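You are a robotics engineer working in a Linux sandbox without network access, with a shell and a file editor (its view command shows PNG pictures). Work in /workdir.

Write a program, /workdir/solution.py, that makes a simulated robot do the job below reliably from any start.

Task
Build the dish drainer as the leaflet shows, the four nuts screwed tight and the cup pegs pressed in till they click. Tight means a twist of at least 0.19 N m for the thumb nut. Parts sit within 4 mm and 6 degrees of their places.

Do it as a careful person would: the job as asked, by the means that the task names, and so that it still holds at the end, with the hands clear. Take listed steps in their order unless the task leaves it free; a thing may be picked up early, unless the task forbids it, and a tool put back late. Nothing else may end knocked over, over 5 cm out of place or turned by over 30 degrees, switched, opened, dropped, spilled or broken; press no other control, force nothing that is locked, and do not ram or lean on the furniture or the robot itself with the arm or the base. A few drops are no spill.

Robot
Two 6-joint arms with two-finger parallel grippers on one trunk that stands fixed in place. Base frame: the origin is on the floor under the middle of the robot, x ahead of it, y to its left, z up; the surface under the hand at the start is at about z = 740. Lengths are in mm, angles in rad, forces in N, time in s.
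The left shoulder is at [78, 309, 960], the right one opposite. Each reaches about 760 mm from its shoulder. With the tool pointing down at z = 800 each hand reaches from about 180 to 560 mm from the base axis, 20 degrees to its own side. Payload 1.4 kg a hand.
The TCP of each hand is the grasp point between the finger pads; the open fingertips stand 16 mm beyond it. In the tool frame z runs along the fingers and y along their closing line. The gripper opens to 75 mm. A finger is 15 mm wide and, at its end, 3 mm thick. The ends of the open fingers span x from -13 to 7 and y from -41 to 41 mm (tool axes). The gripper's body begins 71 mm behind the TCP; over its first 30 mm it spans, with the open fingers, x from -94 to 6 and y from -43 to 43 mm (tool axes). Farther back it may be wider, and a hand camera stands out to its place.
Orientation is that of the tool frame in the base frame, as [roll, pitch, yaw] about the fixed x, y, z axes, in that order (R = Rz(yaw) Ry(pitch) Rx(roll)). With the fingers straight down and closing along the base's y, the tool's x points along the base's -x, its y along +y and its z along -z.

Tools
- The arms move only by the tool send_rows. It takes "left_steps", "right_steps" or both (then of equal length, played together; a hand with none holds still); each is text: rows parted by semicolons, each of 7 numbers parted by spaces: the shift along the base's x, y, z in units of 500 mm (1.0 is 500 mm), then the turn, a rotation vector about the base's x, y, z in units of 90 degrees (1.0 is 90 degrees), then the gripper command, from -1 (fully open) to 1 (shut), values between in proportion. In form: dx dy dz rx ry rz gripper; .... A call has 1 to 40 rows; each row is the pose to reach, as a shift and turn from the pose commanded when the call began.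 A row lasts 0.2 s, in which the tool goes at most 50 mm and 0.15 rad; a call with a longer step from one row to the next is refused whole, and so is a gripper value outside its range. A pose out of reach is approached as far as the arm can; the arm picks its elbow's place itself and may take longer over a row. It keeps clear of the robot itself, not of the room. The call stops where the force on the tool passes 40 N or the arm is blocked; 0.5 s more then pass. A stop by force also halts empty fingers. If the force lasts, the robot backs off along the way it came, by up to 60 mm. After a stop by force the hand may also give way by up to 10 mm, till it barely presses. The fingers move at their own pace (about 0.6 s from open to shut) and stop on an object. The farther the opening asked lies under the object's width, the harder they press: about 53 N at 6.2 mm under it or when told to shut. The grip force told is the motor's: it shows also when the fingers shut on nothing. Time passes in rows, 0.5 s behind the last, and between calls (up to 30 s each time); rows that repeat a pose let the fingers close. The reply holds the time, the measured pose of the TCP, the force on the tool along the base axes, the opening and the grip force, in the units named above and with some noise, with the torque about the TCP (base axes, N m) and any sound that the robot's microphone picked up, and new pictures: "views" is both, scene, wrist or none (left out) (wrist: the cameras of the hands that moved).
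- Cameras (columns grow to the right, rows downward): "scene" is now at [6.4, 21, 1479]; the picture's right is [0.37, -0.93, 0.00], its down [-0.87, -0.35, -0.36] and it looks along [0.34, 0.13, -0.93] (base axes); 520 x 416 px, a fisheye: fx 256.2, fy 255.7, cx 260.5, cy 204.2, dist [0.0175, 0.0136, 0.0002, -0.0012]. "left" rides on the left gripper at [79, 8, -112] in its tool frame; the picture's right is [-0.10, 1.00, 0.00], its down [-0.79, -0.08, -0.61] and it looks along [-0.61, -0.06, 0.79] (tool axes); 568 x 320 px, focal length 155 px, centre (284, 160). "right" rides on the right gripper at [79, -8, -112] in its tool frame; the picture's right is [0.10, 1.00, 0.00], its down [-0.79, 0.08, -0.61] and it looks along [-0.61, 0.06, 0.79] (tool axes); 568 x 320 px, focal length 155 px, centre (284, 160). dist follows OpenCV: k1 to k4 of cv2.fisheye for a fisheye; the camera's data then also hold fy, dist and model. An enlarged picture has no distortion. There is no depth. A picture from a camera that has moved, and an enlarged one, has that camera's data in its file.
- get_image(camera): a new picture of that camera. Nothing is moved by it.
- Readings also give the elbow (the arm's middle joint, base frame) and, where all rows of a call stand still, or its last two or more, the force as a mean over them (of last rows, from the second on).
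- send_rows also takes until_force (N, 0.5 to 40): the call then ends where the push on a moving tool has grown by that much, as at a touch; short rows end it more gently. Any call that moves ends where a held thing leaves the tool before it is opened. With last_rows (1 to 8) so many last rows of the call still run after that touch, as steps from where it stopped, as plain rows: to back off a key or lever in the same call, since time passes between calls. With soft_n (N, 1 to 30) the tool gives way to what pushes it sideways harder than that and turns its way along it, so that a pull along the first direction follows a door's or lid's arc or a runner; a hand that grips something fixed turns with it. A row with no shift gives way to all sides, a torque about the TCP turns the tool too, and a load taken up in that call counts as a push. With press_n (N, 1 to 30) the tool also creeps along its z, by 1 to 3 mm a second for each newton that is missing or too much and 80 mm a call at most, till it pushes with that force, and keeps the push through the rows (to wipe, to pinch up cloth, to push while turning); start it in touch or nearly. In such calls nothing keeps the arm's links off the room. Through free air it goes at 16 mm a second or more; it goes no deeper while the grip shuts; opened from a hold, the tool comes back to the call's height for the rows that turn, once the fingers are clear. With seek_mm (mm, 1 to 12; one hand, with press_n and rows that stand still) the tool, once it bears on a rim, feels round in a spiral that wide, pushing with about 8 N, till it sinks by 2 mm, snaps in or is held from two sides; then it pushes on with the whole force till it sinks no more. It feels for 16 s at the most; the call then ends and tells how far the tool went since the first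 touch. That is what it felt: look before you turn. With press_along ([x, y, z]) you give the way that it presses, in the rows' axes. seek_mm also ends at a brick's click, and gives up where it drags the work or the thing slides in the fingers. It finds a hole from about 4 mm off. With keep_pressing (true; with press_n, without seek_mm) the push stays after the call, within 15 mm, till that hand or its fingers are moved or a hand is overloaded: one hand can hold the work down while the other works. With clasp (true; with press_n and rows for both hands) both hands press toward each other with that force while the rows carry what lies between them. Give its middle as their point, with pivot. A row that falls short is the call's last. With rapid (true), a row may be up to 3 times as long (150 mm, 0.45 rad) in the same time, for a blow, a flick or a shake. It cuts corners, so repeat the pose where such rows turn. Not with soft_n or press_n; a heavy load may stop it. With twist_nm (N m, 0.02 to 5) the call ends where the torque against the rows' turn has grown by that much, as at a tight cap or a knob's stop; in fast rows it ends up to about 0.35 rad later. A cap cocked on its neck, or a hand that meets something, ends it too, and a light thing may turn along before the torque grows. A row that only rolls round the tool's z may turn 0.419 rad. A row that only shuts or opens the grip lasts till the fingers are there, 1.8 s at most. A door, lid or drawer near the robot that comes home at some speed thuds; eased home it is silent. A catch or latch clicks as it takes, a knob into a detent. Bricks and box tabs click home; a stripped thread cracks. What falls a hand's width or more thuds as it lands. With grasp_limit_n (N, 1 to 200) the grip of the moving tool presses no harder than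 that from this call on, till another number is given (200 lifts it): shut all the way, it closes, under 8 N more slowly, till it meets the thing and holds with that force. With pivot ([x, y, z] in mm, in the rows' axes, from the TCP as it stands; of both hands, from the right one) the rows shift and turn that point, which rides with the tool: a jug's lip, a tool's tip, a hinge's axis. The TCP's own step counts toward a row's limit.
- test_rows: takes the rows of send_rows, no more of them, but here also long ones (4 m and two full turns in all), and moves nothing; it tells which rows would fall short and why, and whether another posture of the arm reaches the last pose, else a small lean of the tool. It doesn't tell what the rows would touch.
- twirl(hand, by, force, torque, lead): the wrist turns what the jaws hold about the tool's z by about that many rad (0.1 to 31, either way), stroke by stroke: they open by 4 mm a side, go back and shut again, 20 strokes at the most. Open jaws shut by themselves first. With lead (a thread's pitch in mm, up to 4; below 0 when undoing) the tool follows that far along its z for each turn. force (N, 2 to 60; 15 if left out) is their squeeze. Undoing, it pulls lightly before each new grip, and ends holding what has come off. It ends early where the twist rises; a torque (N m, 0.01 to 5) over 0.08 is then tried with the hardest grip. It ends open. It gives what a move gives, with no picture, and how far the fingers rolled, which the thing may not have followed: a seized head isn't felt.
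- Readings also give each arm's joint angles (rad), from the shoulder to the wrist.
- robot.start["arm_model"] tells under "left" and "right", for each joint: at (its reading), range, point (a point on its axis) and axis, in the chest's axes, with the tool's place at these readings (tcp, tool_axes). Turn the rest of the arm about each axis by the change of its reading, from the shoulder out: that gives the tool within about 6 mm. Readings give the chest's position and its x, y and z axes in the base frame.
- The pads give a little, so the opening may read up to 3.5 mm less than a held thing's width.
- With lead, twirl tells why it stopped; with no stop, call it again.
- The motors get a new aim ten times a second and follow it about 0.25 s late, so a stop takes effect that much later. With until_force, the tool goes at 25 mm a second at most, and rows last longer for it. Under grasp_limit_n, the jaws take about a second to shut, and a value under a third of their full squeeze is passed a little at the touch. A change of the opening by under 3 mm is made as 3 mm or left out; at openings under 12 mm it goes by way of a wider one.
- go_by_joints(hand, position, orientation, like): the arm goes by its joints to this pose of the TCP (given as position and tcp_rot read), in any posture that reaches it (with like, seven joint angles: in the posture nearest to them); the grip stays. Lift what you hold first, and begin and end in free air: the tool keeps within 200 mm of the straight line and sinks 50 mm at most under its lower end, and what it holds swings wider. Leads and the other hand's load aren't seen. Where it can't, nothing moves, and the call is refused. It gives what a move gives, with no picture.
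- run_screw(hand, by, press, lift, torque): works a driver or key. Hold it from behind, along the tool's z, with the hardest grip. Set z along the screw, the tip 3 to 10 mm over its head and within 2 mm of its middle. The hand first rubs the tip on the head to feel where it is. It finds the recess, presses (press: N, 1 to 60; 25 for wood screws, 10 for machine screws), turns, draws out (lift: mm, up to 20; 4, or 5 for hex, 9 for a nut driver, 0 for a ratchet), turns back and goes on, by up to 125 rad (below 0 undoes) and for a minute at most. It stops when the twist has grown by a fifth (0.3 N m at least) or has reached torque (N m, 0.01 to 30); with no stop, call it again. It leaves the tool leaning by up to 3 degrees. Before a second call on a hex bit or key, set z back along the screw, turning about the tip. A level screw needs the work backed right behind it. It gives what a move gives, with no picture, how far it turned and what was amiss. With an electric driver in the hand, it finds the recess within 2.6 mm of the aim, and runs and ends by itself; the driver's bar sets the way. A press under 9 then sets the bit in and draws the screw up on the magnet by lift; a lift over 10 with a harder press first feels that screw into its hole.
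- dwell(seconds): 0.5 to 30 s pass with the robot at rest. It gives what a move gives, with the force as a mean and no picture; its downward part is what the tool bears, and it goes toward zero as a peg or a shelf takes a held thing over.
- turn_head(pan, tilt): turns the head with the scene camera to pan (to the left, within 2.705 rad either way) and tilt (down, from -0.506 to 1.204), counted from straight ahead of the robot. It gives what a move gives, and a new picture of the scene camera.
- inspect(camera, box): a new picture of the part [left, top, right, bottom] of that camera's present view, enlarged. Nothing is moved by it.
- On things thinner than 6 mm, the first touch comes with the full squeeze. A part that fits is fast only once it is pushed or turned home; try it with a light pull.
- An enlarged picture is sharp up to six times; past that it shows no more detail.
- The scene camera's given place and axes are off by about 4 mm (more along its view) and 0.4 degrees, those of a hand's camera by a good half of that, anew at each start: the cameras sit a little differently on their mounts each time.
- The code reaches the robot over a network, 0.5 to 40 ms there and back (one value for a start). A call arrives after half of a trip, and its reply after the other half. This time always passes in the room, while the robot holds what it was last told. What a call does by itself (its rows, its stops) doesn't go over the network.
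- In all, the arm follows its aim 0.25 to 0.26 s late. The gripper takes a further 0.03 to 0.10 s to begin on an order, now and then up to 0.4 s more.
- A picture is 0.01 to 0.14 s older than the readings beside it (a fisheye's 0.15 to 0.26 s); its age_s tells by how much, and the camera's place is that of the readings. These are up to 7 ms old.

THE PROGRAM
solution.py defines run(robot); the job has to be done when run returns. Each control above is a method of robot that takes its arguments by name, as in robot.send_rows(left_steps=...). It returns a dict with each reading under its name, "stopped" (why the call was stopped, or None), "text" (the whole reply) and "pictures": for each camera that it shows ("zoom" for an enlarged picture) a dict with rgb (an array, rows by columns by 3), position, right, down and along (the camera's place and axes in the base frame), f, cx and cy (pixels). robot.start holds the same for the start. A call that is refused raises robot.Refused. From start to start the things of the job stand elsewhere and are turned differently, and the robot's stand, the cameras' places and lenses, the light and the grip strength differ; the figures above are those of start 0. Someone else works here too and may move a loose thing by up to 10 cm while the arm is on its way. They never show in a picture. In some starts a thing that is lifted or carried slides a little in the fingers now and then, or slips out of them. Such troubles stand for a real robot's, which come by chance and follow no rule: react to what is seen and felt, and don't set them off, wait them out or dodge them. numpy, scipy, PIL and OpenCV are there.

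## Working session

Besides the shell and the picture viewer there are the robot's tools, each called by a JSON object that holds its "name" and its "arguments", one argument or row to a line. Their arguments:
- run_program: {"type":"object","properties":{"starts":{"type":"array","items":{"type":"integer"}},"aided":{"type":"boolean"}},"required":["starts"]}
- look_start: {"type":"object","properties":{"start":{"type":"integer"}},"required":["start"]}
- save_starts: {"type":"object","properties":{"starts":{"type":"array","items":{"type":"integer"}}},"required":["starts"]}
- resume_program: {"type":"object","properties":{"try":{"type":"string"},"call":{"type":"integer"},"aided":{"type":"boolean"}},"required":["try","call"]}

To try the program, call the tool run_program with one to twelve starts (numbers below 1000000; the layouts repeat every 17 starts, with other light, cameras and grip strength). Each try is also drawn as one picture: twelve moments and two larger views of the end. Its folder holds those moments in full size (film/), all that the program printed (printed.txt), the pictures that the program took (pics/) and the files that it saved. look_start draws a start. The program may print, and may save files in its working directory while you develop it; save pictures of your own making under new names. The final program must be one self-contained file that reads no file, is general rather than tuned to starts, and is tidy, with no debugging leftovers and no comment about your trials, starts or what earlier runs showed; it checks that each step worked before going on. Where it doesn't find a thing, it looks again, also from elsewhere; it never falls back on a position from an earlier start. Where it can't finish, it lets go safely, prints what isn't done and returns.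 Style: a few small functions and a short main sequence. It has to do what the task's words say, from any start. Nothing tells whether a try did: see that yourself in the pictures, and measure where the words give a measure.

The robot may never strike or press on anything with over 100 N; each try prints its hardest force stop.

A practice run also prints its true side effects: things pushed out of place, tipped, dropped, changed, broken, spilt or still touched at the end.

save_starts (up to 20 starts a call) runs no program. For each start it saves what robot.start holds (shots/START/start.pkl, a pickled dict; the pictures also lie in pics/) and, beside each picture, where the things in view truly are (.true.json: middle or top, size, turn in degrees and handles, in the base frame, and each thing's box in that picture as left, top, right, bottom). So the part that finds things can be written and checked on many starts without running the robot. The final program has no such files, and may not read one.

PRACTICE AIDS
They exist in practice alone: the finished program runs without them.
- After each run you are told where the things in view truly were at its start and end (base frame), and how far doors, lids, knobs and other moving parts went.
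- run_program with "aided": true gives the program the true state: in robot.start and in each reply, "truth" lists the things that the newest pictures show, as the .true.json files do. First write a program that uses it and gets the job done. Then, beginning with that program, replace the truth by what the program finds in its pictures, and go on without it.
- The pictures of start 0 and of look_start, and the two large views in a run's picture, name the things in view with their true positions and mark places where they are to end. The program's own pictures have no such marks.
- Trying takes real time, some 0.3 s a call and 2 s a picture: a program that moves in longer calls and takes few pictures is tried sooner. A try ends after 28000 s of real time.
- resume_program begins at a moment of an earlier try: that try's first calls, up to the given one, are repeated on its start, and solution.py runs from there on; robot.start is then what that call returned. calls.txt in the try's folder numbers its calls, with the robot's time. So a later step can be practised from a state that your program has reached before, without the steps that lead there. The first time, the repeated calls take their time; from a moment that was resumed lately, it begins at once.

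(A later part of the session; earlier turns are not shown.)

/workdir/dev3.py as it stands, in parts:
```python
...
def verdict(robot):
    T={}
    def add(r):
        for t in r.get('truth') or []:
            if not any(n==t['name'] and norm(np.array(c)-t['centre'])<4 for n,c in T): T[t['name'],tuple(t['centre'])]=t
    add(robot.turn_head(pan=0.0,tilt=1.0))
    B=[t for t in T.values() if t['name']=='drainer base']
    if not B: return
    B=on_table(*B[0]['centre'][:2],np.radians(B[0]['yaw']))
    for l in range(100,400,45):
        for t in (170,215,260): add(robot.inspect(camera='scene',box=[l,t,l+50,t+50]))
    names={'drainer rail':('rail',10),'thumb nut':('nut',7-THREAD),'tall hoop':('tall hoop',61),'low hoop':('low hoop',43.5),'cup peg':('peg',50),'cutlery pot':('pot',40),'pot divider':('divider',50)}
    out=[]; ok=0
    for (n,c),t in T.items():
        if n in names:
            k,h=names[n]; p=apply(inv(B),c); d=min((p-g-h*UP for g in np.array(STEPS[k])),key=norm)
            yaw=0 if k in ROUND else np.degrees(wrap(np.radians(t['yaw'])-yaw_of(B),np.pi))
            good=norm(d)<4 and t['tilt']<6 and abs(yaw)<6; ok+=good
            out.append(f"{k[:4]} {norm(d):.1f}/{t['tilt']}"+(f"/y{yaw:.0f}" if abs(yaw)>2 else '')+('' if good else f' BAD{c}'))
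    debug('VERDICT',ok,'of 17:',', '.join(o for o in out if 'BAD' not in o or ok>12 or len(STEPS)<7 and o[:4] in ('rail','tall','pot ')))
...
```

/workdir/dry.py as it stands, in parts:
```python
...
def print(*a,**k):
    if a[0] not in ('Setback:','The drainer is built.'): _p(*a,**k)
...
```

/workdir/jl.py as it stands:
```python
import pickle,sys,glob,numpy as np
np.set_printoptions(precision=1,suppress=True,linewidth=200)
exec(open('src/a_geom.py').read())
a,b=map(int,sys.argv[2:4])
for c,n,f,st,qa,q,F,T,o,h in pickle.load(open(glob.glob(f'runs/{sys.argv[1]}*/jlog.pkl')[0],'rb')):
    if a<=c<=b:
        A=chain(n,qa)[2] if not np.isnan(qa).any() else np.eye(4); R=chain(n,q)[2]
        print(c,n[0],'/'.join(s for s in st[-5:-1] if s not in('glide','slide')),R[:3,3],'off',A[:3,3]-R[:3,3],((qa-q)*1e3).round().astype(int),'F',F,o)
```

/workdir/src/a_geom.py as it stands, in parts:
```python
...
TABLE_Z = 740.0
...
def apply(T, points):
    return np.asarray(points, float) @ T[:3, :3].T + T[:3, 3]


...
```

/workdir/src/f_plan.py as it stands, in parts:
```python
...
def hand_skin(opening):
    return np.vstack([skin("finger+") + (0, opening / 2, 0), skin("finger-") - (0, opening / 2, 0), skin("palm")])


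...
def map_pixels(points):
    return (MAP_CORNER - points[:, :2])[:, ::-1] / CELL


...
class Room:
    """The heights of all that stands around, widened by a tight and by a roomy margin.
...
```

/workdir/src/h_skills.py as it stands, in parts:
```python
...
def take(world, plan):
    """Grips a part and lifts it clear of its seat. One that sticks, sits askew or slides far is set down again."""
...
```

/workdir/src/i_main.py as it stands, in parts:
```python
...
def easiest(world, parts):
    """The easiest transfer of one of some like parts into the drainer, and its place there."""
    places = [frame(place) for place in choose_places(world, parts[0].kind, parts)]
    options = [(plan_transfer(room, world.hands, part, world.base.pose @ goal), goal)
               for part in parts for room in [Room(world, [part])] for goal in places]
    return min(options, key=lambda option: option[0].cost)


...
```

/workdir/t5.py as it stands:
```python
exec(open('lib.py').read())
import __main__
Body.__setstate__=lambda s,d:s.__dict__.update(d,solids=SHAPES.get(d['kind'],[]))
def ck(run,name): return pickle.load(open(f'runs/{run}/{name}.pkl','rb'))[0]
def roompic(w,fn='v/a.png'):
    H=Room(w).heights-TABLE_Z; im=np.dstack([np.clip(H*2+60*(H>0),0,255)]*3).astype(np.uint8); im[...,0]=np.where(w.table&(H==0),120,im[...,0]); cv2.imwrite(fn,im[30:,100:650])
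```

{"name": "run_program", "arguments": {
  "starts": [170,172,173,176,181,183],
  "aided": true
}}

```text
start 170: the program crashed; ended at 1321 s after 758 calls; force stops 0; side effects: none; picture: runs/061_start170/film.png
truly, at the start (base frame, mm): drainer base middle [475.0, -50.0, 761.0], turned -90.0 degrees; drainer rail middle [548.0, 180.0, 750.0], turned 0.0 degrees; drainer rail middle [256.0, 239.0, 750.0], turned 91.0 degrees; tall hoop middle [508.0, -306.0, 806.0], turned 0.0 degrees; tall hoop middle [466.0, -307.0, 806.0], turned 0.0 degrees; tall hoop middle [424.0, -307.0, 806.0], turned 0.0 degrees; low hoop middle [382.0, -307.0, 788.0], turned 0.0 degrees; low hoop middle [340.0, -307.0, 788.0], turned 0.0 degrees; low hoop middle [298.0, -308.0, 788.0], turned 0.0 degrees; cutlery pot middle [519.0, -424.0, 780.0], turned -160.0 degrees; thumb nut middle [648.0, -67.0, 747.0], turned -29.0 degrees; thumb nut middle [357.0, 166.0, 747.0], turned 50.0 degrees; thumb nut middle [277.0, 22.0, 747.0], turned 33.0 degrees; thumb nut middle [272.0, -151.0, 747.0], turned 106.0 degrees; cup peg middle [407.0, 302.0, 795.0], turned -89.0 degrees; cup peg middle [462.0, 304.0, 795.0], turned -89.0 degrees
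truly, at the end (base frame, mm): drainer base middle [338.0, -64.0, 761.0], turned -89.0 degrees; drainer rail middle [416.0, -63.0, 759.0], turned -89.0 degrees; drainer rail middle [336.0, -64.0, 759.0], turned 91.0 degrees; tall hoop middle [509.0, -307.0, 806.0], turned 0.0 degrees; tall hoop middle [466.0, -307.0, 806.0], turned 0.0 degrees; tall hoop middle [463.0, -242.0, 818.0], turned 48.0 degrees; low hoop middle [382.0, -307.0, 788.0], turned 0.0 degrees; low hoop middle [340.0, -307.0, 788.0], turned 0.0 degrees; low hoop middle [298.0, -308.0, 788.0], turned 0.0 degrees; cutlery pot middle [519.0, -424.0, 780.0], turned -160.0 degrees; pot divider middle [634.0, -321.0, 790.0], turned 112.0 degrees; thumb nut middle [648.0, -67.0, 747.0], turned -29.0 degrees; thumb nut middle [357.0, 166.0, 747.0], turned 50.0 degrees; thumb nut middle [342.0, 229.0, 747.0], turned 33.0 degrees; thumb nut middle [378.0, -409.0, 747.0], turned -13.0 degrees; cup peg middle [407.0, 302.0, 795.0], turned -89.0 degrees
Setback: the rail is not where it was
Setback: the rail is not in the left hand
Setback: the rail is not where it was
Setback: the tall hoop is not in the right hand
Setback: no hand can bring a tall hoop to its place
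Setback: no hand can bring a tall hoop to its place
Setback: no hand can bring a tall hoop to its place
Setback: no hand can bring a tall hoop to its place
Setback: no hand can bring a tall hoop to its place
Setback: no hand can bring a tall hoop to its place
Not done: tall hoop not built in, tall hoop not built in, tall hoop not built in, pot not built in
real time 671
Traceback (most recent call last):
  File "solution.py", line 2210, in run
    if 'truth' in robot.start: verdict(robot)
                               ~~~~~~~^^^^^^^
  File "solution.py", line 2202, in verdict
    k,h=names[n]; p=apply(inv(B),c); d=min((p-g-h*UP for g in np.array(STEPS[k])),key=norm)
                                                                       ~~~~~^^^
KeyError: 'low hoop'

start 172: the program crashed; ended at 816 s after 616 calls; force stops 0; side effects: none; picture: runs/061_start172/film.png
truly, at the start (base frame, mm): drainer base middle [552.0, 50.0, 761.0], turned -92.0 degrees; drainer rail middle [482.0, 238.0, 750.0], turned 0.0 degrees; drainer rail middle [561.0, 310.0, 750.0], turned 4.0 degrees; tall hoop middle [590.0, -221.0, 806.0], turned -2.0 degrees; tall hoop middle [548.0, -220.0, 806.0], turned -2.0 degrees; tall hoop middle [506.0, -219.0, 806.0], turned -2.0 degrees; low hoop middle [464.0, -217.0, 788.0], turned -2.0 degrees; low hoop middle [422.0, -216.0, 788.0], turned -2.0 degrees; low hoop middle [380.0, -215.0, 788.0], turned -2.0 degrees; cutlery pot middle [541.0, -378.0, 780.0], turned -54.0 degrees; pot divider middle [350.0, -358.0, 790.0], turned 76.0 degrees; thumb nut middle [416.0, 391.0, 747.0], turned -15.0 degrees; thumb nut middle [391.0, 126.0, 747.0], turned -94.0 degrees; thumb nut middle [333.0, -98.0, 747.0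], turned 57.0 degrees; thumb nut middle [321.0, -275.0, 747.0], turned -46.0 degrees; cup peg middle [488.0, 409.0, 795.0], turned -97.0 degrees
truly, at the end (base frame, mm): drainer base middle [415.0, 13.0, 761.0], turned -94.0 degrees; drainer rail middle [492.0, 7.0, 759.0], turned -94.0 degrees; drainer rail middle [412.0, 12.0, 759.0], turned -94.0 degrees; tall hoop middle [590.0, -221.0, 806.0], turned -2.0 degrees; tall hoop middle [548.0, -220.0, 806.0], turned -2.0 degrees; tall hoop middle [521.0, -219.0, 833.0], turned -2.0 degrees; low hoop middle [464.0, -217.0, 788.0], turned -2.0 degrees; low hoop middle [422.0, -216.0, 788.0], turned -2.0 degrees; low hoop middle [380.0, -215.0, 788.0], turned -2.0 degrees; cutlery pot middle [541.0, -378.0, 780.0], turned -54.0 degrees; pot divider middle [350.0, -358.0, 790.0], turned 76.0 degrees; thumb nut middle [416.0, 391.0, 747.0], turned -15.0 degrees; thumb nut middle [374.0, 333.0, 747.0], turned -94.0 degrees; thumb nut middle [449.0, -349.0, 747.0], turned -48.0 degrees; thumb nut middle [321.0, -275.0, 747.0], turned -46.0 degrees; cup peg middle [488.0, 409.0, 795.0], turned -97.0 degrees
Setback: the rail is not in the left hand
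Setback: the rail is not where it was
Setback: the rail is not where it was
Setback: the tall hoop is not in the right hand
Setback: no hand can bring a tall hoop to its place
Setback: no hand can bring a tall hoop to its place
Setback: no hand can bring a tall hoop to its place
Setback: no hand can bring a tall hoop to its place
Setback: no hand can bring a tall hoop to its place
Setback: no hand can bring a tall hoop to its place
Not done: tall hoop not built in, tall hoop not built in, tall hoop not built in, pot not built in
real time 501
Traceback (most recent call last):
  File "solution.py", line 2210, in run
    if 'truth' in robot.start: verdict(robot)
                               ~~~~~~~^^^^^^^
  File "solution.py", line 2202, in verdict
    k,h=names[n]; p=apply(inv(B),c); d=min((p-g-h*UP for g in np.array(STEPS[k])),key=norm)
                                                                       ~~~~~^^^
KeyError: 'low hoop'

start 173: the program crashed; ended at 933 s after 671 calls; force stops 0; side effects: drainer hoop is still touched; picture: runs/061_start173/film.png
truly, at the start (base frame, mm): drainer base middle [547.0, -23.0, 761.0], turned 174.0 degrees; drainer rail middle [496.0, 196.0, 750.0], turned -3.0 degrees; drainer rail middle [453.0, 273.0, 750.0], turned 0.0 degrees; tall hoop middle [661.0, -277.0, 806.0], turned -6.0 degrees; tall hoop middle [619.0, -273.0, 806.0], turned -6.0 degrees; tall hoop middle [578.0, -268.0, 806.0], turned -6.0 degrees; low hoop middle [536.0, -264.0, 788.0], turned -6.0 degrees; low hoop middle [494.0, -260.0, 788.0], turned -6.0 degrees; low hoop middle [452.0, -256.0, 788.0], turned -6.0 degrees; cutlery pot middle [495.0, -388.0, 780.0], turned -101.0 degrees; pot divider middle [356.0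, -291.0, 790.0], turned 177.0 degrees; thumb nut middle [335.0, -54.0, 747.0], turned -177.0 degrees; thumb nut middle [374.0, 144.0, 747.0], turned 166.0 degrees; thumb nut middle [317.0, 204.0, 747.0], turned -15.0 degrees; thumb nut middle [344.0, -157.0, 747.0], turned -153.0 degrees; cup peg middle [456.0, 337.0, 795.0], turned -81.0 degrees
truly, at the end (base frame, mm): drainer base middle [442.0, 2.0, 761.0], turned 175.0 degrees; drainer rail middle [434.0, -76.0, 759.0], turned -5.0 degrees; drainer rail middle [442.0, 4.0, 759.0], turned -5.0 degrees; tall hoop middle [634.0, -272.0, 806.0], turned -5.0 degrees; tall hoop middle [592.0, -268.0, 806.0], turned -5.0 degrees; tall hoop middle [117.0, -587.0, 973.0], turned 13.0 degrees; low hoop middle [509.0, -260.0, 788.0], turned -5.0 degrees; low hoop middle [467.0, -256.0, 788.0], turned -5.0 degrees; low hoop middle [425.0, -252.0, 788.0], turned -5.0 degrees; cutlery pot middle [495.0, -388.0, 780.0], turned -101.0 degrees; pot divider middle [356.0, -291.0, 790.0], turned 177.0 degrees; thumb nut middle [381.0, -210.0, 747.0], turned -162.0 degrees; thumb nut middle [374.0, 144.0, 747.0], turned 166.0 degrees; thumb nut middle [317.0, 204.0, 747.0], turned -15.0 degrees; thumb nut middle [344.0, -157.0, 747.0], turned -153.0 degrees; cup peg middle [456.0, 337.0, 795.0], turned -81.0 degrees
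Setback: the rail is not where it was
Setback: the rail is not in the left hand
Setback: the rail is not where it was
Setback: the tall hoop or its place is not to be seen
Setback: the tall hoop or its place is not to be seen
Setback: the tall hoop or its place is not to be seen
Setback: the tall hoop or its place is not to be seen
Setback: the tall hoop or its place is not to be seen
Setback: the tall hoop or its place is not to be seen
Setback: the tall hoop or its place is not to be seen
Setback: the tall hoop or its place is not to be seen
Setback: the tall hoop or its place is not to be seen
Not done: tall hoop not built in, tall hoop not built in, tall hoop not built in, pot not built in
real time 564
Traceback (most recent call last):
  File "solution.py", line 2210, in run
    if 'truth' in robot.start: verdict(robot)
                               ~~~~~~~^^^^^^^
  File "solution.py", line 2202, in verdict
    k,h=names[n]; p=apply(inv(B),c); d=min((p-g-h*UP for g in np.array(STEPS[k])),key=norm)
                                                                       ~~~~~^^^
KeyError: 'low hoop'

start 176: the program crashed; ended at 1247 s after 907 calls; force stops 0; side effects: none; picture: runs/061_start176/film.png
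truly, at the start (base frame, mm): drainer base middle [506.0, 8.0, 761.0], turned 83.0 degrees; drainer rail middle [483.0, 211.0, 750.0], turned -1.0 degrees; drainer rail middle [471.0, 264.0, 750.0], turned -1.0 degrees; tall hoop middle [488.0, -247.0, 806.0], turned 5.0 degrees; tall hoop middle [446.0, -251.0, 806.0], turned 5.0 degrees; tall hoop middle [404.0, -255.0, 806.0], turned 5.0 degrees; low hoop middle [363.0, -258.0, 788.0], turned 5.0 degrees; low hoop middle [321.0, -262.0, 788.0], turned 5.0 degrees; low hoop middle [279.0, -266.0, 788.0], turned 5.0 degrees; cutlery pot middle [661.0, -257.0, 780.0], turned 179.0 degrees; pot divider middle [577.0, -294.0, 790.0], turned 172.0 degrees; thumb nut middle [285.0, 219.0, 747.0], turned -41.0 degrees; thumb nut middle [335.0, 151.0, 747.0], turned 7.0 degrees; thumb nut middle [340.0, 92.0, 747.0], turned 173.0 degrees; thumb nut middle [275.0, 53.0, 747.0], turned 79.0 degrees; cup peg middle [285.0, 344.0, 795.0], turned -73.0 degrees
truly, at the end (base frame, mm): drainer base middle [410.0, -16.0, 761.0], turned 84.0 degrees; drainer rail middle [412.0, -16.0, 759.0], turned -96.0 degrees; drainer rail middle [332.0, -7.0, 759.0], turned -96.0 degrees; tall hoop middle [367.0, -62.0, 810.0], turned -96.0 degrees; tall hoop middle [370.0, -29.0, 810.0], turned -96.0 degrees; tall hoop middle [364.0, -98.0, 810.0], turned -96.0 degrees; low hoop middle [363.0, -258.0, 788.0], turned 5.0 degrees; low hoop middle [321.0, -262.0, 788.0], turned 5.0 degrees; low hoop middle [279.0, -266.0, 788.0], turned 5.0 degrees; cutlery pot middle [486.0, 77.0, 789.0], turned -92.0 degrees; pot divider middle [577.0, -294.0, 790.0], turned 172.0 degrees; thumb nut middle [285.0, 219.0, 747.0], turned -41.0 degrees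; thumb nut middle [282.0, 169.0, 747.0], turned 7.0 degrees; thumb nut middle [479.0, 349.0, 747.0], turned 174.0 degrees; thumb nut middle [275.0, 53.0, 747.0], turned 79.0 degrees; cup peg middle [285.0, 344.0, 795.0], turned -73.0 degrees
Setback: the rail is not in the left hand
Setback: the tall hoop is not in the right hand
Setback: the pot is not in the right hand
The drainer is built.
real time 720
Traceback (most recent call last):
  File "solution.py", line 2210, in run
    if 'truth' in robot.start: verdict(robot)
                               ~~~~~~~^^^^^^^
  File "solution.py", line 2202, in verdict
    k,h=names[n]; p=apply(inv(B),c); d=min((p-g-h*UP for g in np.array(STEPS[k])),key=norm)
                                                                       ~~~~~^^^
KeyError: 'low hoop'

start 181: the program ran to its end; ended at 627 s after 451 calls; force stops 0; side effects: none; picture: runs/061_start181/film.png
truly, at the start (base frame, mm): drainer base middle [464.0, -30.0, 761.0], turned -89.0 degrees; drainer rail middle [439.0, 164.0, 750.0], turned 0.0 degrees; drainer rail middle [417.0, 234.0, 750.0], turned -1.0 degrees; tall hoop middle [633.0, -316.0, 806.0], turned 0.0 degrees; tall hoop middle [591.0, -316.0, 806.0], turned 0.0 degrees; tall hoop middle [549.0, -316.0, 806.0], turned 0.0 degrees; low hoop middle [507.0, -316.0, 788.0], turned 0.0 degrees; low hoop middle [465.0, -316.0, 788.0], turned 0.0 degrees; low hoop middle [423.0, -316.0, 788.0], turned 0.0 degrees; cutlery pot middle [634.0, -116.0, 780.0], turned -95.0 degrees; pot divider middle [342.0, -283.0, 790.0], turned -38.0 degrees; thumb nut middle [315.0, -124.0, 747.0], turned 85.0 degrees; thumb nut middle [268.0, -232.0, 747.0], turned -150.0 degrees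; thumb nut middle [283.0, 50.0, 747.0], turned -124.0 degrees; thumb nut middle [377.0, -410.0, 747.0], turned 116.0 degrees; cup peg middle [432.0, 360.0, 795.0], turned -115.0 degrees
truly, at the end (base frame, mm): 
Setback: the rail is not in the left hand
Setback: the rail is not in the left hand
Setback: the rail is not where it was
Setback: something is in the way of the left hand
Setback: no hand can bring a rail to its place
Setback: no hand can bring a rail to its place
Setback: no hand can bring a rail to its place
Not done: rail not built in, rail not built in, tall hoop not built in, tall hoop not built in, tall hoop not built in, pot not built in
real time 386

start 183: the program crashed; ended at 804 s after 582 calls; force stops 1, the hardest at 56 N; side effects: none; picture: runs/061_start183/film.png
truly, at the start (base frame, mm): drainer base middle [441.0, 44.0, 761.0], turned -90.0 degrees; drainer rail middle [377.0, 247.0, 750.0], turned -1.0 degrees; drainer rail middle [338.0, 314.0, 750.0], turned -3.0 degrees; tall hoop middle [537.0, -197.0, 806.0], turned -2.0 degrees; tall hoop middle [495.0, -195.0, 806.0], turned -2.0 degrees; tall hoop middle [453.0, -193.0, 806.0], turned -2.0 degrees; low hoop middle [411.0, -191.0, 788.0], turned -2.0 degrees; low hoop middle [369.0, -190.0, 788.0], turned -2.0 degrees; low hoop middle [327.0, -188.0, 788.0], turned -2.0 degrees; cutlery pot middle [583.0, -338.0, 780.0], turned 150.0 degrees; pot divider middle [303.0, -333.0, 790.0], turned -113.0 degrees; thumb nut middle [316.0, 419.0, 747.0], turned 18.0 degrees; thumb nut middle [240.0, -199.0, 747.0], turned 89.0 degrees; thumb nut middle [207.0, -313.0, 747.0], turned 49.0 degrees; thumb nut middle [228.0, -122.0, 747.0],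 turned -130.0 degrees; cup peg middle [415.0, 404.0, 795.0], turned -95.0 degrees
truly, at the end (base frame, mm): drainer base middle [364.0, 57.0, 761.0], turned -87.0 degrees; drainer rail middle [442.0, 62.0, 759.0], turned -87.0 degrees; drainer rail middle [362.0, 57.0, 759.0], turned -87.0 degrees; tall hoop middle [547.0, -92.0, 745.0], turned -11.0 degrees; tall hoop middle [495.0, -195.0, 806.0], turned -3.0 degrees; tall hoop middle [453.0, -193.0, 806.0], turned -3.0 degrees; low hoop middle [411.0, -191.0, 788.0], turned -3.0 degrees; low hoop middle [369.0, -190.0, 788.0], turned -3.0 degrees; low hoop middle [327.0, -188.0, 788.0], turned -3.0 degrees; cutlery pot middle [583.0, -338.0, 780.0], turned 150.0 degrees; pot divider middle [303.0, -333.0, 790.0], turned -113.0 degrees; thumb nut middle [316.0, 419.0, 747.0], turned 18.0 degrees; thumb nut middle [240.0, -199.0, 747.0], turned 89.0 degrees; thumb nut middle [207.0, -313.0, 747.0], turned 49.0 degrees; thumb nut middle [228.0, -122.0, 747.0], turned -130.0 degrees; cup peg middle [415.0, 404.0, 795.0], turned -95.0 degrees
Setback: the rail is not where it was
Setback: the rail is not in the left hand
Setback: the rail is not where it was
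Setback: the rail is not where it was
Setback: the tall hoop is not in the right hand
Setback: the right arm was stopped: stopped in row 7 (right hand): the force on the tool passed its limit at 56 N (the readings are from after the stop); the commanded pose is now the measured one
Setback: no hand can bring a tall hoop to its place
Setback: no hand can bring a tall hoop to its place
Setback: no hand can bring a tall hoop to its place
Setback: no hand can bring a tall hoop to its place
Setback: no hand can bring a tall hoop to its place
Not done: tall hoop not built in, tall hoop not built in, tall hoop not built in, pot not built in
real time 468
Traceback (most recent call last):
  File "solution.py", line 2210, in run
    if 'truth' in robot.start: verdict(robot)
                               ~~~~~~~^^^^^^^
  File "solution.py", line 2202, in verdict
    k,h=names[n]; p=apply(inv(B),c); d=min((p-g-h*UP for g in np.array(STEPS[k])),key=norm)
                                                                       ~~~~~^^^
KeyError: 'low hoop'
```

```bash
cd /workdir; sed -i "s/        if n in names:/        if n in names and names[n][0] in STEPS:/" dev3.py; for s in 170 172 173 176 181 183; do echo "== $s"; grep -h -E "SETBACK|INJECT|fallen|^plan|relay|STOPPED|SHORT" runs/061_start$s/debug.txt | sed "s/\['<lambda>.*\] / /" | cut -c1-175 | uniq | head -19; done
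```

```text
== 170
plan rail 0.33846379973628027 left [255.8 239.3 740. ] [ 0.  78.   8.8]
SETBACK the rail is not where it was  216
plan rail 0.33846379974020896 left [255.6 239.6 740. ] [ 0.  78.   8.8]
INJECT rail [337.6 241.5 797.3] 250
SETBACK the rail is not in the left hand  252
fallen rail 0.98 [338.6 245.4 760.3] tilt 174 [([548.0, 180.0, 750.0], 0), ([339.0, 243.0, 764.0], 6)]
plan rail 1.175132040018667 left [338.8 244.5 750.4] [ 0.  -2.   8.8]
SETBACK the rail is not where it was  379
fallen rail 0.90 [338.3 245.5 760.8] tilt 7 [([548.0, 180.0, 750.0], 0), ([339.0, 243.0, 764.0], 6)]
plan rail 0.5534406005938527 left [338.9 244.5 750.8] [ 0.  -2.   8.8]
plan rail 0.3384637998708767 left [548.6 180.9 740. ] [ 0.  78.   8.8]
plan tall hoop 0.09816643191475286 right [ 423.9 -306.9  745. ] [-85.   38.    8.8]
INJECT tall hoop [ 432.5 -206.2  819.7] 637
SETBACK the tall hoop is not in the right hand  639
fallen tall hoop 0.85 [ 459.9 -241.9  814.1] tilt 88 [([509.0, -307.0, 806.0], 2), ([466.0, -307.0, 806.0], 0), ([463.0, -242.0, 818.0], 90)]
plan tall hoop inf None [ 414.9 -200.8  812.2] [-85.   38.    8.8]
SETBACK no hand can bring a tall hoop to its place  677
plan tall hoop inf None [ 414.9 -200.8  812.2] [-85.   38.    8.8]
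SETBACK no hand can bring a tall hoop to its place  688
== 172
plan rail 0.3753766467482842 left [551.3 298.7 740. ] [ 0.  78.   8.8]
INJECT rail [545.6 287.1 794.9] 225
SETBACK the rail is not in the left hand  227
fallen rail 0.78 [543.3 289.7 748.5] tilt 2 [([482.0, 238.0, 750.0], 0), ([556.0, 292.0, 750.0], 0)]
plan rail 0.3753766467558787 left [476.7 228.3 740. ] [ 0.  78.   8.8]
SETBACK the rail is not where it was  276
plan rail 1.2449075664229183 left [476.4 228.2 740. ] [ 0.  78.   8.8]
plan rail 0.08461595018997412 left [543.3 289.7 740. ] [ 0.  -2.   8.8]
SETBACK the rail is not where it was  375
fallen rail 0.80 [539.  226.7 749.7] tilt 173 [([492.0, 7.0, 759.0], 0), ([546.0, 231.0, 750.0], 0)]
plan rail 0.08461595018997223 left [539.  226.7 740. ] [ 0.  -2.   8.8]
plan tall hoop 1.536609932955026 right [ 502. -222.  745.] [-85.   38.    8.8]
INJECT tall hoop [ 499.9 -217.6  804. ] 493
SETBACK the tall hoop is not in the right hand  495
fallen tall hoop 0.65 [ 593.1 -223.9  832.4] tilt 48 [([590.0, -221.0, 806.0], 0), ([548.0, -220.0, 806.0], 0), ([521.0, -219.0, 833.0], 44)]
plan tall hoop inf None [ 638.5 -224.8  791.7] [-85.   38.    8.8]
SETBACK no hand can bring a tall hoop to its place  535
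plan tall hoop inf None [ 638.5 -224.8  791.7] [-85.   38.    8.8]
SETBACK no hand can bring a tall hoop to its place  546
== 173
plan rail 0.66338904782546 left [496.4 196.3 740. ] [ 0.  78.   8.8]
SETBACK the rail is not where it was  171
plan rail 0.34501757795447774 left [494.9 196.4 740. ] [ 0.  78.   8.8]
INJECT rail [574.3 204.1 796.6] 231
SETBACK the rail is not in the left hand  233
fallen rail 0.89 [576.7 200.1 748.4] tilt 3 [([577.0, 194.0, 750.0], 0), ([453.0, 273.0, 750.0], 0)]
plan rail 1.0507290439813235 left [576.7 200.1 740. ] [ 0.  78.   8.8]
plan rail 1.5846159499621717 left [453.1 273.4 740. ] [ 0.  -2.   8.8]
SETBACK the rail is not where it was  364
plan rail 1.5846159499532095 left [451.9 273.3 740. ] [ 0.  -2.   8.8]
plan tall hoop inf None [ 579.  -268.7  745. ] [-85.   38.    8.8]
relay 1.9613231356570215
plan tall hoop 1.7953303763137192 right [ 550.6 -263.4  744.9] [-85.   38.    8.8]
INJECT tall hoop [518.7 -43.8 782.2] 502
SETBACK the tall hoop or its place is not to be seen  507
SETBACK the tall hoop or its place is not to be seen  527
SETBACK the tall hoop or its place is not to be seen  547
SETBACK the tall hoop or its place is not to be seen  567
SETBACK the tall hoop or its place is not to be seen  587
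== 176
plan rail 0.08467136970486772 left [472. 265. 740.] [ 0.  -2.   8.8]
INJECT rail [414.6  33.3 814.6] 242
SETBACK the rail is not in the left hand  244
fallen rail 0.96 [414.8  31.9 763. ] tilt 177 [([483.0, 211.0, 750.0], 0), ([414.0, 31.0, 764.0], 2)]
plan rail 0.06386730628377892 left [414.4  32.1 753. ] [ 0.  78.   8.8]
plan rail 0.08519405202720218 left [483.6 210.7 740. ] [ 0.  -2.   8.8]
plan tall hoop 2.0045693500176455e-14 right [ 404.  -255.5  745. ] [-17.   38.    8.8]
INJECT tall hoop [ 401.9 -257.   776.9] 415
SETBACK the tall hoop is not in the right hand  417
fallen tall hoop 0.71 [ 402.7 -259.6  805.5] tilt 2 [([488.0, -247.0, 806.0], 0), ([446.0, -251.0, 806.0], 0), ([403.0, -255.0, 806.0], 1)]
plan tall hoop 2.291353702911052e-06 right [ 443.5 -254.2  745. ] [-17.   38.    8.8]
plan tall hoop 7.305036729292291e-07 right [ 484.  -249.7  745. ] [-51.   38.    8.8]
plan tall hoop 0.000289155437902447 right [ 401.2 -259.4  745. ] [-85.   38.    8.8]
plan pot 1.1523041457151058 right [ 662.7 -258.2  740. ] [100.  -66.    8.8]
INJECT pot [577.1 -65.  790.8] 642
SETBACK the pot is not in the right hand  644
fallen pot 0.90 [ 557.3 -123.2  762.4] tilt 90 [([557.0, -121.0, 767.0], 90)]
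plan pot 10.183848554865307 right [ 595.5 -111.2  767.8] [100.  -66.    8.8]
relay 6.752848997384285 [460. 190. 740.]
== 181
plan rail 0.11451649479459675 left [438.5 164.2 740. ] [ 0.  78.   8.8]
INJECT rail [469.5 162.1 800.1] 228
SETBACK the rail is not in the left hand  230
fallen rail 0.98 [469.9 163.9 747.3] tilt 4 [([470.0, 161.0, 750.0], 0), ([417.0, 234.0, 750.0], 0)]
plan rail 0.11451649478548745 left [469.9 163.9 740. ] [ 0.  78.   8.8]
STOPPED stopped in row 5 (left hand): the held thing left the tool; the commanded pose is now the measured one
SETBACK the rail is not in the left hand  289
fallen rail 0.98 [498.2 208.4 751.4] tilt 0 [([499.0, 208.0, 750.0], 180), ([417.0, 234.0, 750.0], 0)]
plan rail 0.7464506928139754 left [416.7 234.2 740. ] [ 0.  78.   8.8]
SETBACK the rail is not where it was  334
fallen rail 0.68 [534.  208.6 750. ] tilt 1 [([499.0, 208.0, 750.0], 180), ([417.0, 234.0, 750.0], 0)]
plan rail 0.5183313898567219 left [417.4 234.5 740. ] [ 0.  78.   8.8]
SETBACK something is in the way of the left hand  384
fallen rail 0.88 [498.2 209.3 751. ] tilt 3 []
plan rail inf None [498.2 209.3 740. ] [ 0.  78.   8.8]
SETBACK no hand can bring a rail to its place  424
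plan rail inf None [498.2 209.3 740. ] [ 0.  78.   8.8]
SETBACK no hand can bring a rail to its place  435
plan rail inf None [498.2 209.3 740. ] [ 0.  78.   8.8]
== 183
SHORT : row 3 (row 3: the arm would meet the robot's body; short by 11.0 mm and 0.035 rad) 126
plan rail 4.934324553889586e-15 left [376.8 247.6 740. ] [ 0.  78.   8.8]
SETBACK the rail is not where it was  135
plan rail 4.009138700035289e-15 left [376.9 247.5 740. ] [ 0.  78.   8.8]
INJECT rail [377.9 258.1 808.9] 174
SETBACK the rail is not in the left hand  176
fallen rail 0.98 [381.9 258.1 749.9] tilt 1 [([385.0, 256.0, 750.0], 0), ([338.0, 314.0, 750.0], 0)]
plan rail 0.7165501480419377 left [338.4 314.4 740. ] [ 0.  78.   8.8]
SETBACK the rail is not where it was  222
plan rail 0.4884308450729864 left [381.9 258.1 740. ] [ 0.  78.   8.8]
SETBACK the rail is not where it was  242
fallen rail 0.89 [382.9 257.3 750.5] tilt 0 [([385.0, 256.0, 750.0], 0), ([338.0, 314.0, 750.0], 0)]
plan rail 0.5497124969968169 left [382.9 257.3 740. ] [ 0.  78.   8.8]
SHORT : row 1 (row 1: the arm can't take that pose from this posture; short by 0.0 mm and 0.07 rad) 340
plan rail 7.70988211545248e-15 left [338.4 314.5 740. ] [ 0.  -2.   8.8]
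SHORT : row 1 (row 1: the arm can't take that pose from this posture; short by 0.0 mm and 0.052 rad) 404
plan tall hoop 1.2652854148935253 right [ 537.5 -197.6  745. ] [-85.   38.    8.8]
INJECT tall hoop [503.1 -94.9 801.9] 436
SETBACK the tall hoop is not in the right hand  438
```

```bash
cd /workdir; for s in 170 172 183 181; do echo == $s; grep -A1 "^fallen tall" runs/061_start$s/debug.txt | cut -c1-200; done; grep -h -B12 "SETBACK the right arm was stopped" runs/061_start183/debug.txt | cut -c1-200; echo; grep -h -B3 "SETBACK the rail is not where" runs/061_start1{70,73,83}/debug.txt | grep -E "look|TRUE" | cut -c1-150;  cat sh.py
```

```text
== 170
fallen tall hoop 0.85 [ 459.9 -241.9  814.1] tilt 88 [([509.0, -307.0, 806.0], 2), ([466.0, -307.0, 806.0], 0), ([463.0, -242.0, 818.0], 90)]
   [s65 c666]
== 172
fallen tall hoop 0.65 [ 593.1 -223.9  832.4] tilt 48 [([590.0, -221.0, 806.0], 0), ([548.0, -220.0, 806.0], 0), ([521.0, -219.0, 833.0], 44)]
   [s45 c524]
== 183
fallen tall hoop 0.99 [ 544.5 -105.2  745.3] tilt 89 [([547.0, -96.0, 745.0], 88), ([495.0, -195.0, 806.0], 0), ([453.0, -193.0, 806.0], 0)]
   [s34 c467]
== 181
check nut 1.0 [ 228.3 -123.9  740. ]
check nut 1.0 [315.5 419.7 740. ]
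check nut 0.7 [ 206.1 -314.   740. ]
   [s35 c479]
CHECKPOINT tall_hoop 479
shift [0. 0. 0.] base inf
CHECKPOINT tall_hoop3 479
plan tall hoop 7.434060144840451 right [484.9 -92.4 746. ] [-85.   38.    8.8]
  look {'tall hoop': 1.0} wrist:[ 0.2 -0.1 -0.2 -0.1  3.1  1.1] tall hoop:[ -1.3   1.    0.7   4.9 -42.    6.1]
   [s36 c484]
  TRUE tall hoop stand [ 2.  -6.  -2.8] tilt 88 
STOPPED stopped in row 7 (right hand): the force on the tool passed its limit at 56 N (the readings are from after the stop); the commanded pose is now the measured one
SETBACK the right arm was stopped: stopped in row 7 (right hand): the force on the tool passed its limit at 56 N (the readings are from after the stop); the commanded pose is now the measured one ['<l

  look {'rail': 0.56} wrist:[-0.3  0.1 -1.8 -2.  -5.1  0.1] rail:[-2.2  1.  -0.  -0.  -0.  -5.3]
  TRUE rail stand [-1.2  0.1 -0. ] tilt 0 
SETBACK the rail is not where it was ['<lambda>', 'build', 'do_step', 'add_part', 'carry', 'take', 'approach', 'g', 'look_at'] 216
  look {'rail': 0.88} wrist:[ 0.   0.   0.  -0.1 -0.  -0. ] rail:[ 0.1 -0.   0.2 -0.5  1.8 -0.7]
  TRUE rail stand [-1.2 -0.9 -2.6] tilt 6 
SETBACK the rail is not where it was ['<lambda>', 'build', 'do_step', 'add_part', 'carry', 'take', 'approach', 'g', 'look_at'] 379
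  look {'rail': 0.89} wrist:[-0.2 -0.  -0.3  0.6  3.4 -0.3] rail:[ 0.4 -0.2 -0.  -0.   0.  -0.4]
  TRUE rail stand [-5.3  7.6 -0. ] tilt 0 
SETBACK the rail is not where it was ['<lambda>', 'build', 'do_step', 'add_part', 'carry', 'take', 'approach', 'g', 'look_at'] 171
  look {'rail': 0.88} wrist:[-0.1 -0.  -1.2  0.3  3.2  0.1] rail:[-0.7 -0.1  0.  -0.   0.   1.4]
  TRUE rail stand [-6.2  8.5 -0. ] tilt 0 
SETBACK the rail is not where it was ['<lambda>', 'build', 'do_step', 'add_part', 'carry', 'take', 'approach', 'g', 'look_at'] 364
  look {'rail': 0.81} wrist:[-0.1 -0.1  0.2  1.1 -3.5 -0.2] rail:[ 0.3 -0.7  0.   0.  -0.   1.2]
  TRUE rail stand [-4.4  1.3 -0. ] tilt 0 
SETBACK the rail is not where it was ['<lambda>', 'build', 'do_step', 'add_part', 'carry', 'take', 'approach', 'g', 'look_at'] 135
  look {'rail': 0.8} wrist:[ 0.   0.   0.2 -1.2 -2.8  0.2] rail:[-0.   0.4 -0.   0.  -0.   1.8]
  TRUE rail stand [-3.4  2.3 -0. ] tilt 0 
SETBACK the rail is not where it was ['<lambda>', 'build', 'do_step', 'add_part', 'carry', 'take', 'approach', 'g', 'look_at'] 222
  look {'rail': 0.7} wrist:[ 0.  -0.1 -0.1  0.6 -3.7 -0.4] rail:[ 0.1  0.5 -0.  -0.   0.  -3. ]
  TRUE rail stand [-3.1  0.6  0. ] tilt 0 
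SETBACK the rail is not where it was ['<lambda>', 'build', 'do_step', 'add_part', 'carry', 'take', 'approach', 'g', 'look_at'] 242
import sys,glob,cv2,numpy as np
# sh.py RUN n n n  -> v/a.png (stack of snaps), -g gamma, -z only zoom panels
a=[x for x in sys.argv[2:] if x[0]!='-']; d=sorted(glob.glob(f'runs/{sys.argv[1]}')+glob.glob(f'runs/{sys.argv[1]}_*'))[0]; P=[]
for n in a:
    im=cv2.imread(f'{d}/s{int(n):03d}.jpg')
    ps=[im] if im.shape[0]!=320 else [im[:,i:i+568] for i in range(0,im.shape[1],568)]
    P+=ps[-1:] if '-z' in sys.argv else ps
if '-g' in sys.argv: P=[(255*(p/255.)**.55).astype(np.uint8) for p in P]
h=max(p.shape[0] for p in P); w=max(p.shape[1] for p in P); c=2 if len(P)<=4 or w>600 or ('-z' not in sys.argv) else 3
M=np.zeros((h*((len(P)+c-1)//c),w*c,3),np.uint8)
for k,p in enumerate(P): M[k//c*h:k//c*h+p.shape[0],k%c*w:k%c*w+p.shape[1]]=p
cv2.imwrite('v/a.png',M)
```

```bash
cd /workdir; python - <<'EOF'
import cv2,numpy as np
R=[cv2.imread(f'runs/061_start{s}/s{n:03d}.jpg') for s,n in ((170,65),(172,45),(183,34))]
print([r.shape for r in R]); cv2.imwrite('v/a.png',cv2.resize(np.vstack(R),None,fx=.85,fy=.85,interpolation=cv2.INTER_AREA))
EOF
grep -h "look {'rail': [0-9.]*} " runs/05[489]*/debug.txt | grep -v pinch | sed "s/.*'rail': \([0-9.]*\)}.*/\1/" | sort -n | awk '{a[int($1*20)/20]++} END{for(k in a) print k,a[k]}' | sort -n | tr '\n' ';'; grep -c "SETBACK the rail is not where" runs/059*/debug.txt | tr '\n' ' '; diff bak_059/h_skills.py bak_060/h_skills.py | head -40
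```

```text
[(320, 1704, 3), (320, 1704, 3), (320, 1704, 3)]
0.55 1;0.6 2;0.7 2;0.75 6;0.8 8;0.85 22;0.9 32;0.95 89;1 9;runs/059_start139/debug.txt:0 runs/059_start144/debug.txt:1 runs/059_start145/debug.txt:1 runs/059_start150/debug.txt:0 runs/059_start157/debug.txt:1 runs/059_start159/debug.txt:0 runs/059_start160/debug.txt:0 runs/059_start161/debug.txt:1 runs/059_start162/debug.txt:0 runs/059_start165/debug.txt:0 runs/059_start167/debug.txt:1 runs/059_start168/debug.txt:0 55,57c55,57
<     slid_along = root.kind == "rail" and share[root] < 0.9 and root not in world.doubted
<     if slid_along or max(share[b] for b in [root] + others) < 0.4:
<         world.doubted |= {root} if slid_along else set()
---
>     usual = min([seen for place, seen in world.doubts if norm(place - root.place) < 14], default=1)
>     if (root.kind == "rail" and share[root] < usual - 0.1) or max(share[b] for b in [root] + others) < 0.4:
>         world.doubts.append((root.place, share[root]))
251c251
<         if part.kind == "peg" and hand.snapped:
---
>         if (part.kind == "peg" and hand.snapped) or (part.kind == "divider" and part.place[2] - floor < grip.seated):
```

View /workdir/v/a.png

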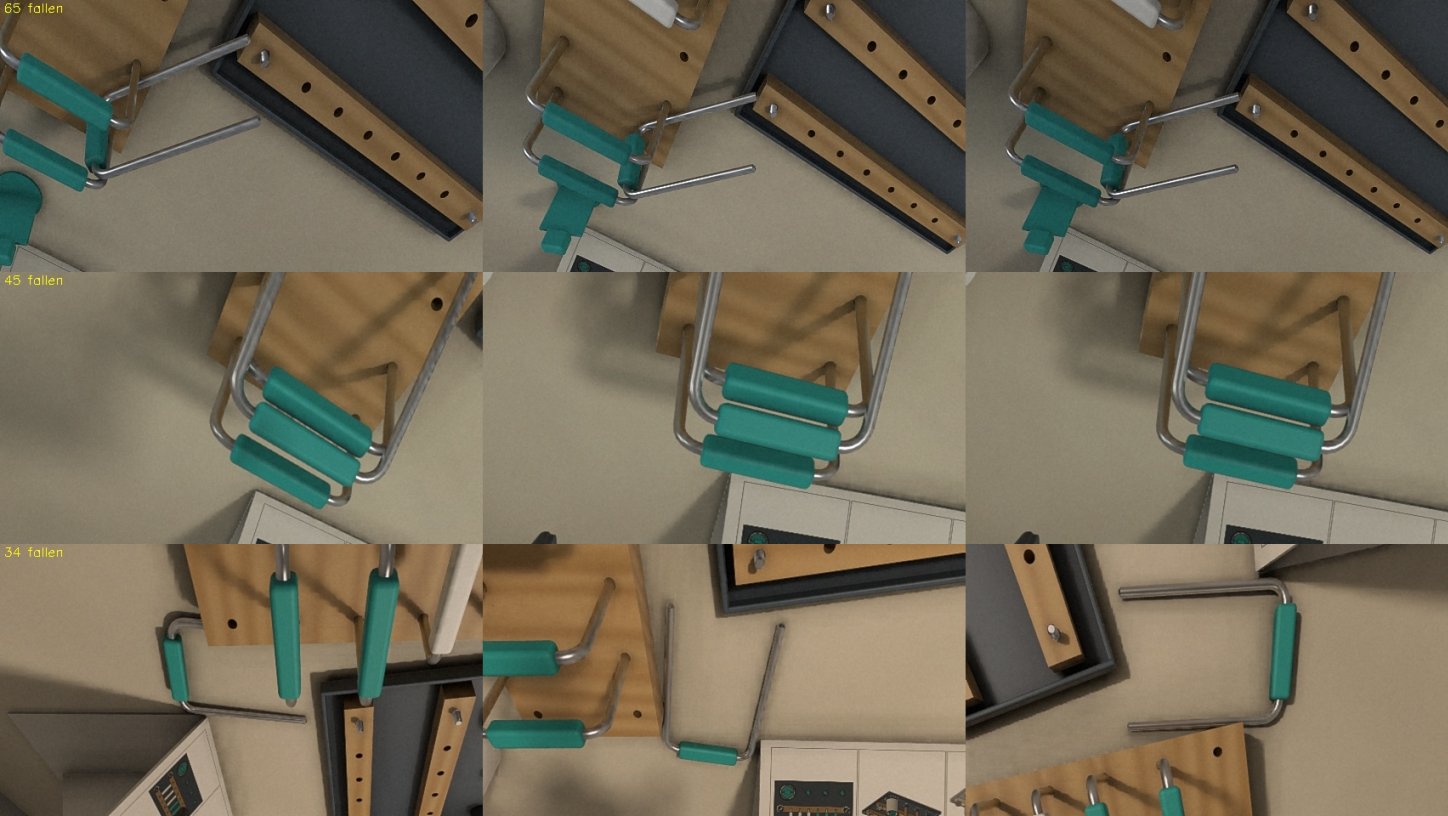

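```bash
cd /workdir; cat > t58.py <<'EOF'
exec(open('t5.py').read())
w=ck('061_start183','tall_hoop3'); part=[b for b in w.kit if b.fallen and 'hoop' in b.kind and b not in w.lost][0]
plan,goal=easiest(w,[part]); print(plan.cost,plan.take.round(2),goal[:3,3])
H=Room(w).heights-TABLE_Z; im=np.dstack([np.clip(H*1.2+60*(H>0),0,255)]*3).astype(np.uint8); im=cv2.resize(im,None,fx=3,fy=3,interpolation=0)
P=apply(plan.take,hand_skin(26))
for p,q in zip(P,map_pixels(P)*3+1): 
    if p[2]<TABLE_Z+150: im[int(q[1]),int(q[0])]=(0,int(np.clip((p[2]-TABLE_Z)*2,0,255)),255)
a=im[400:950,950:1550]; z=cv2.imread('runs/061_start183/s036.jpg')[:,:568]; M=np.zeros((550,1168,3),np.uint8); M[:,:600]=a; M[:320,600:]=z; cv2.imwrite('v/a.png',M)
EOF
python t58.py; python jl.py 061_start183 484 488 | cut -c1-220
```

```text
485 r settle/_inject [605.6 -92.6 794.9] off [0. 0. 0.] [0 0 0 0 0 0] F [-5.6 -0.7  0.3] 26.4
486 l relax/_inject [  69.9  566.6 1012.7] off [12.9 -6.4  3.3] [ 52 -22   5  13  15  46] F [ 1.4 -4.1 -4.8] 30.0
487 r relax/_inject [601.6 -93.6 792.8] off [4.  1.  2.1] [  0  36 -79  39  -3   0] F [ 8.9  1.9 -1.3] 26.4
488 r go/_inject [601.5 -94.2 818.8] off [ 1.2 -0.2 -0.1] [ -2  36 -71  43  -5  -1] F [-10.6  -2.    0.5] 26.4Traceback (most recent call last):
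  File "/workdir/t58.py", line 3, in <module>
    plan,goal=easiest(w,[part]); print(plan.cost,plan.take.round(2),goal[:3,3])
                                                 ^^^^^^^^^^^^^^^
AttributeError: 'NoneType' object has no attribute 'round'
```

View /workdir/v/a.png

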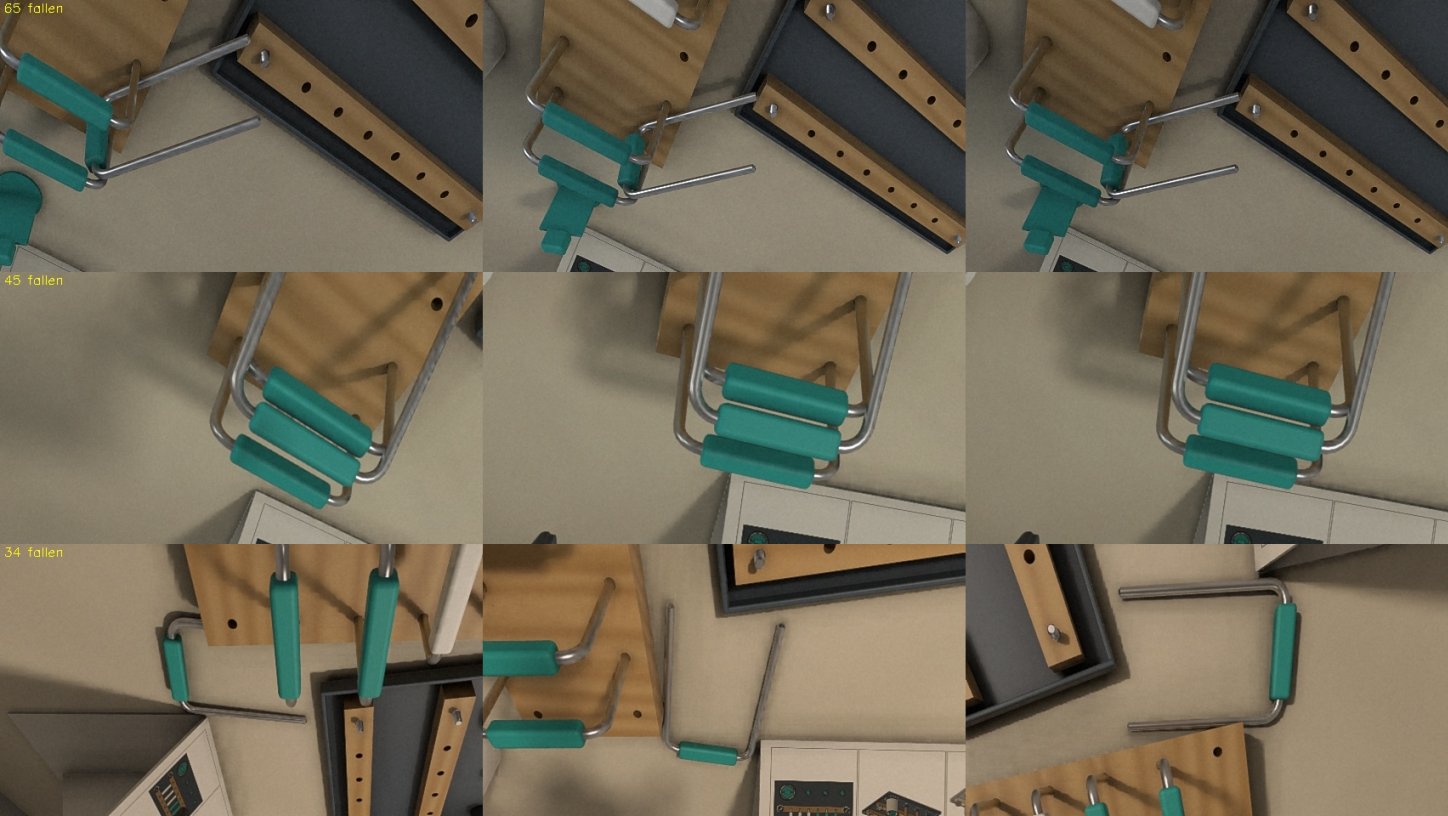

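```bash
cd /workdir; sed -i "s/plan,goal=easiest(w,\[part\]); print(plan.cost,plan.take.round(2),goal\[:3,3\])/J=[j for j in pickle.load(open('runs\/061_start183\/jlog.pkl','rb')) if j[0]==485][0]; plan=NO_WAY._replace(take=w.hands[1].true_pose(J[5])); print(plan.take.round(2))/" t58.py; python t58.py; sed -n '485,486p' runs/061_start183/calls.txt | cut -c1-300
```

```text
[[   0.22    0.98   -0.    601.76]
 [   0.93   -0.21    0.29 -109.68]
 [   0.28   -0.07   -0.96  779.  ]
 [   0.      0.      0.      1.  ]]
485 737.1 s send_rows
486 738.2 s send_rows
```

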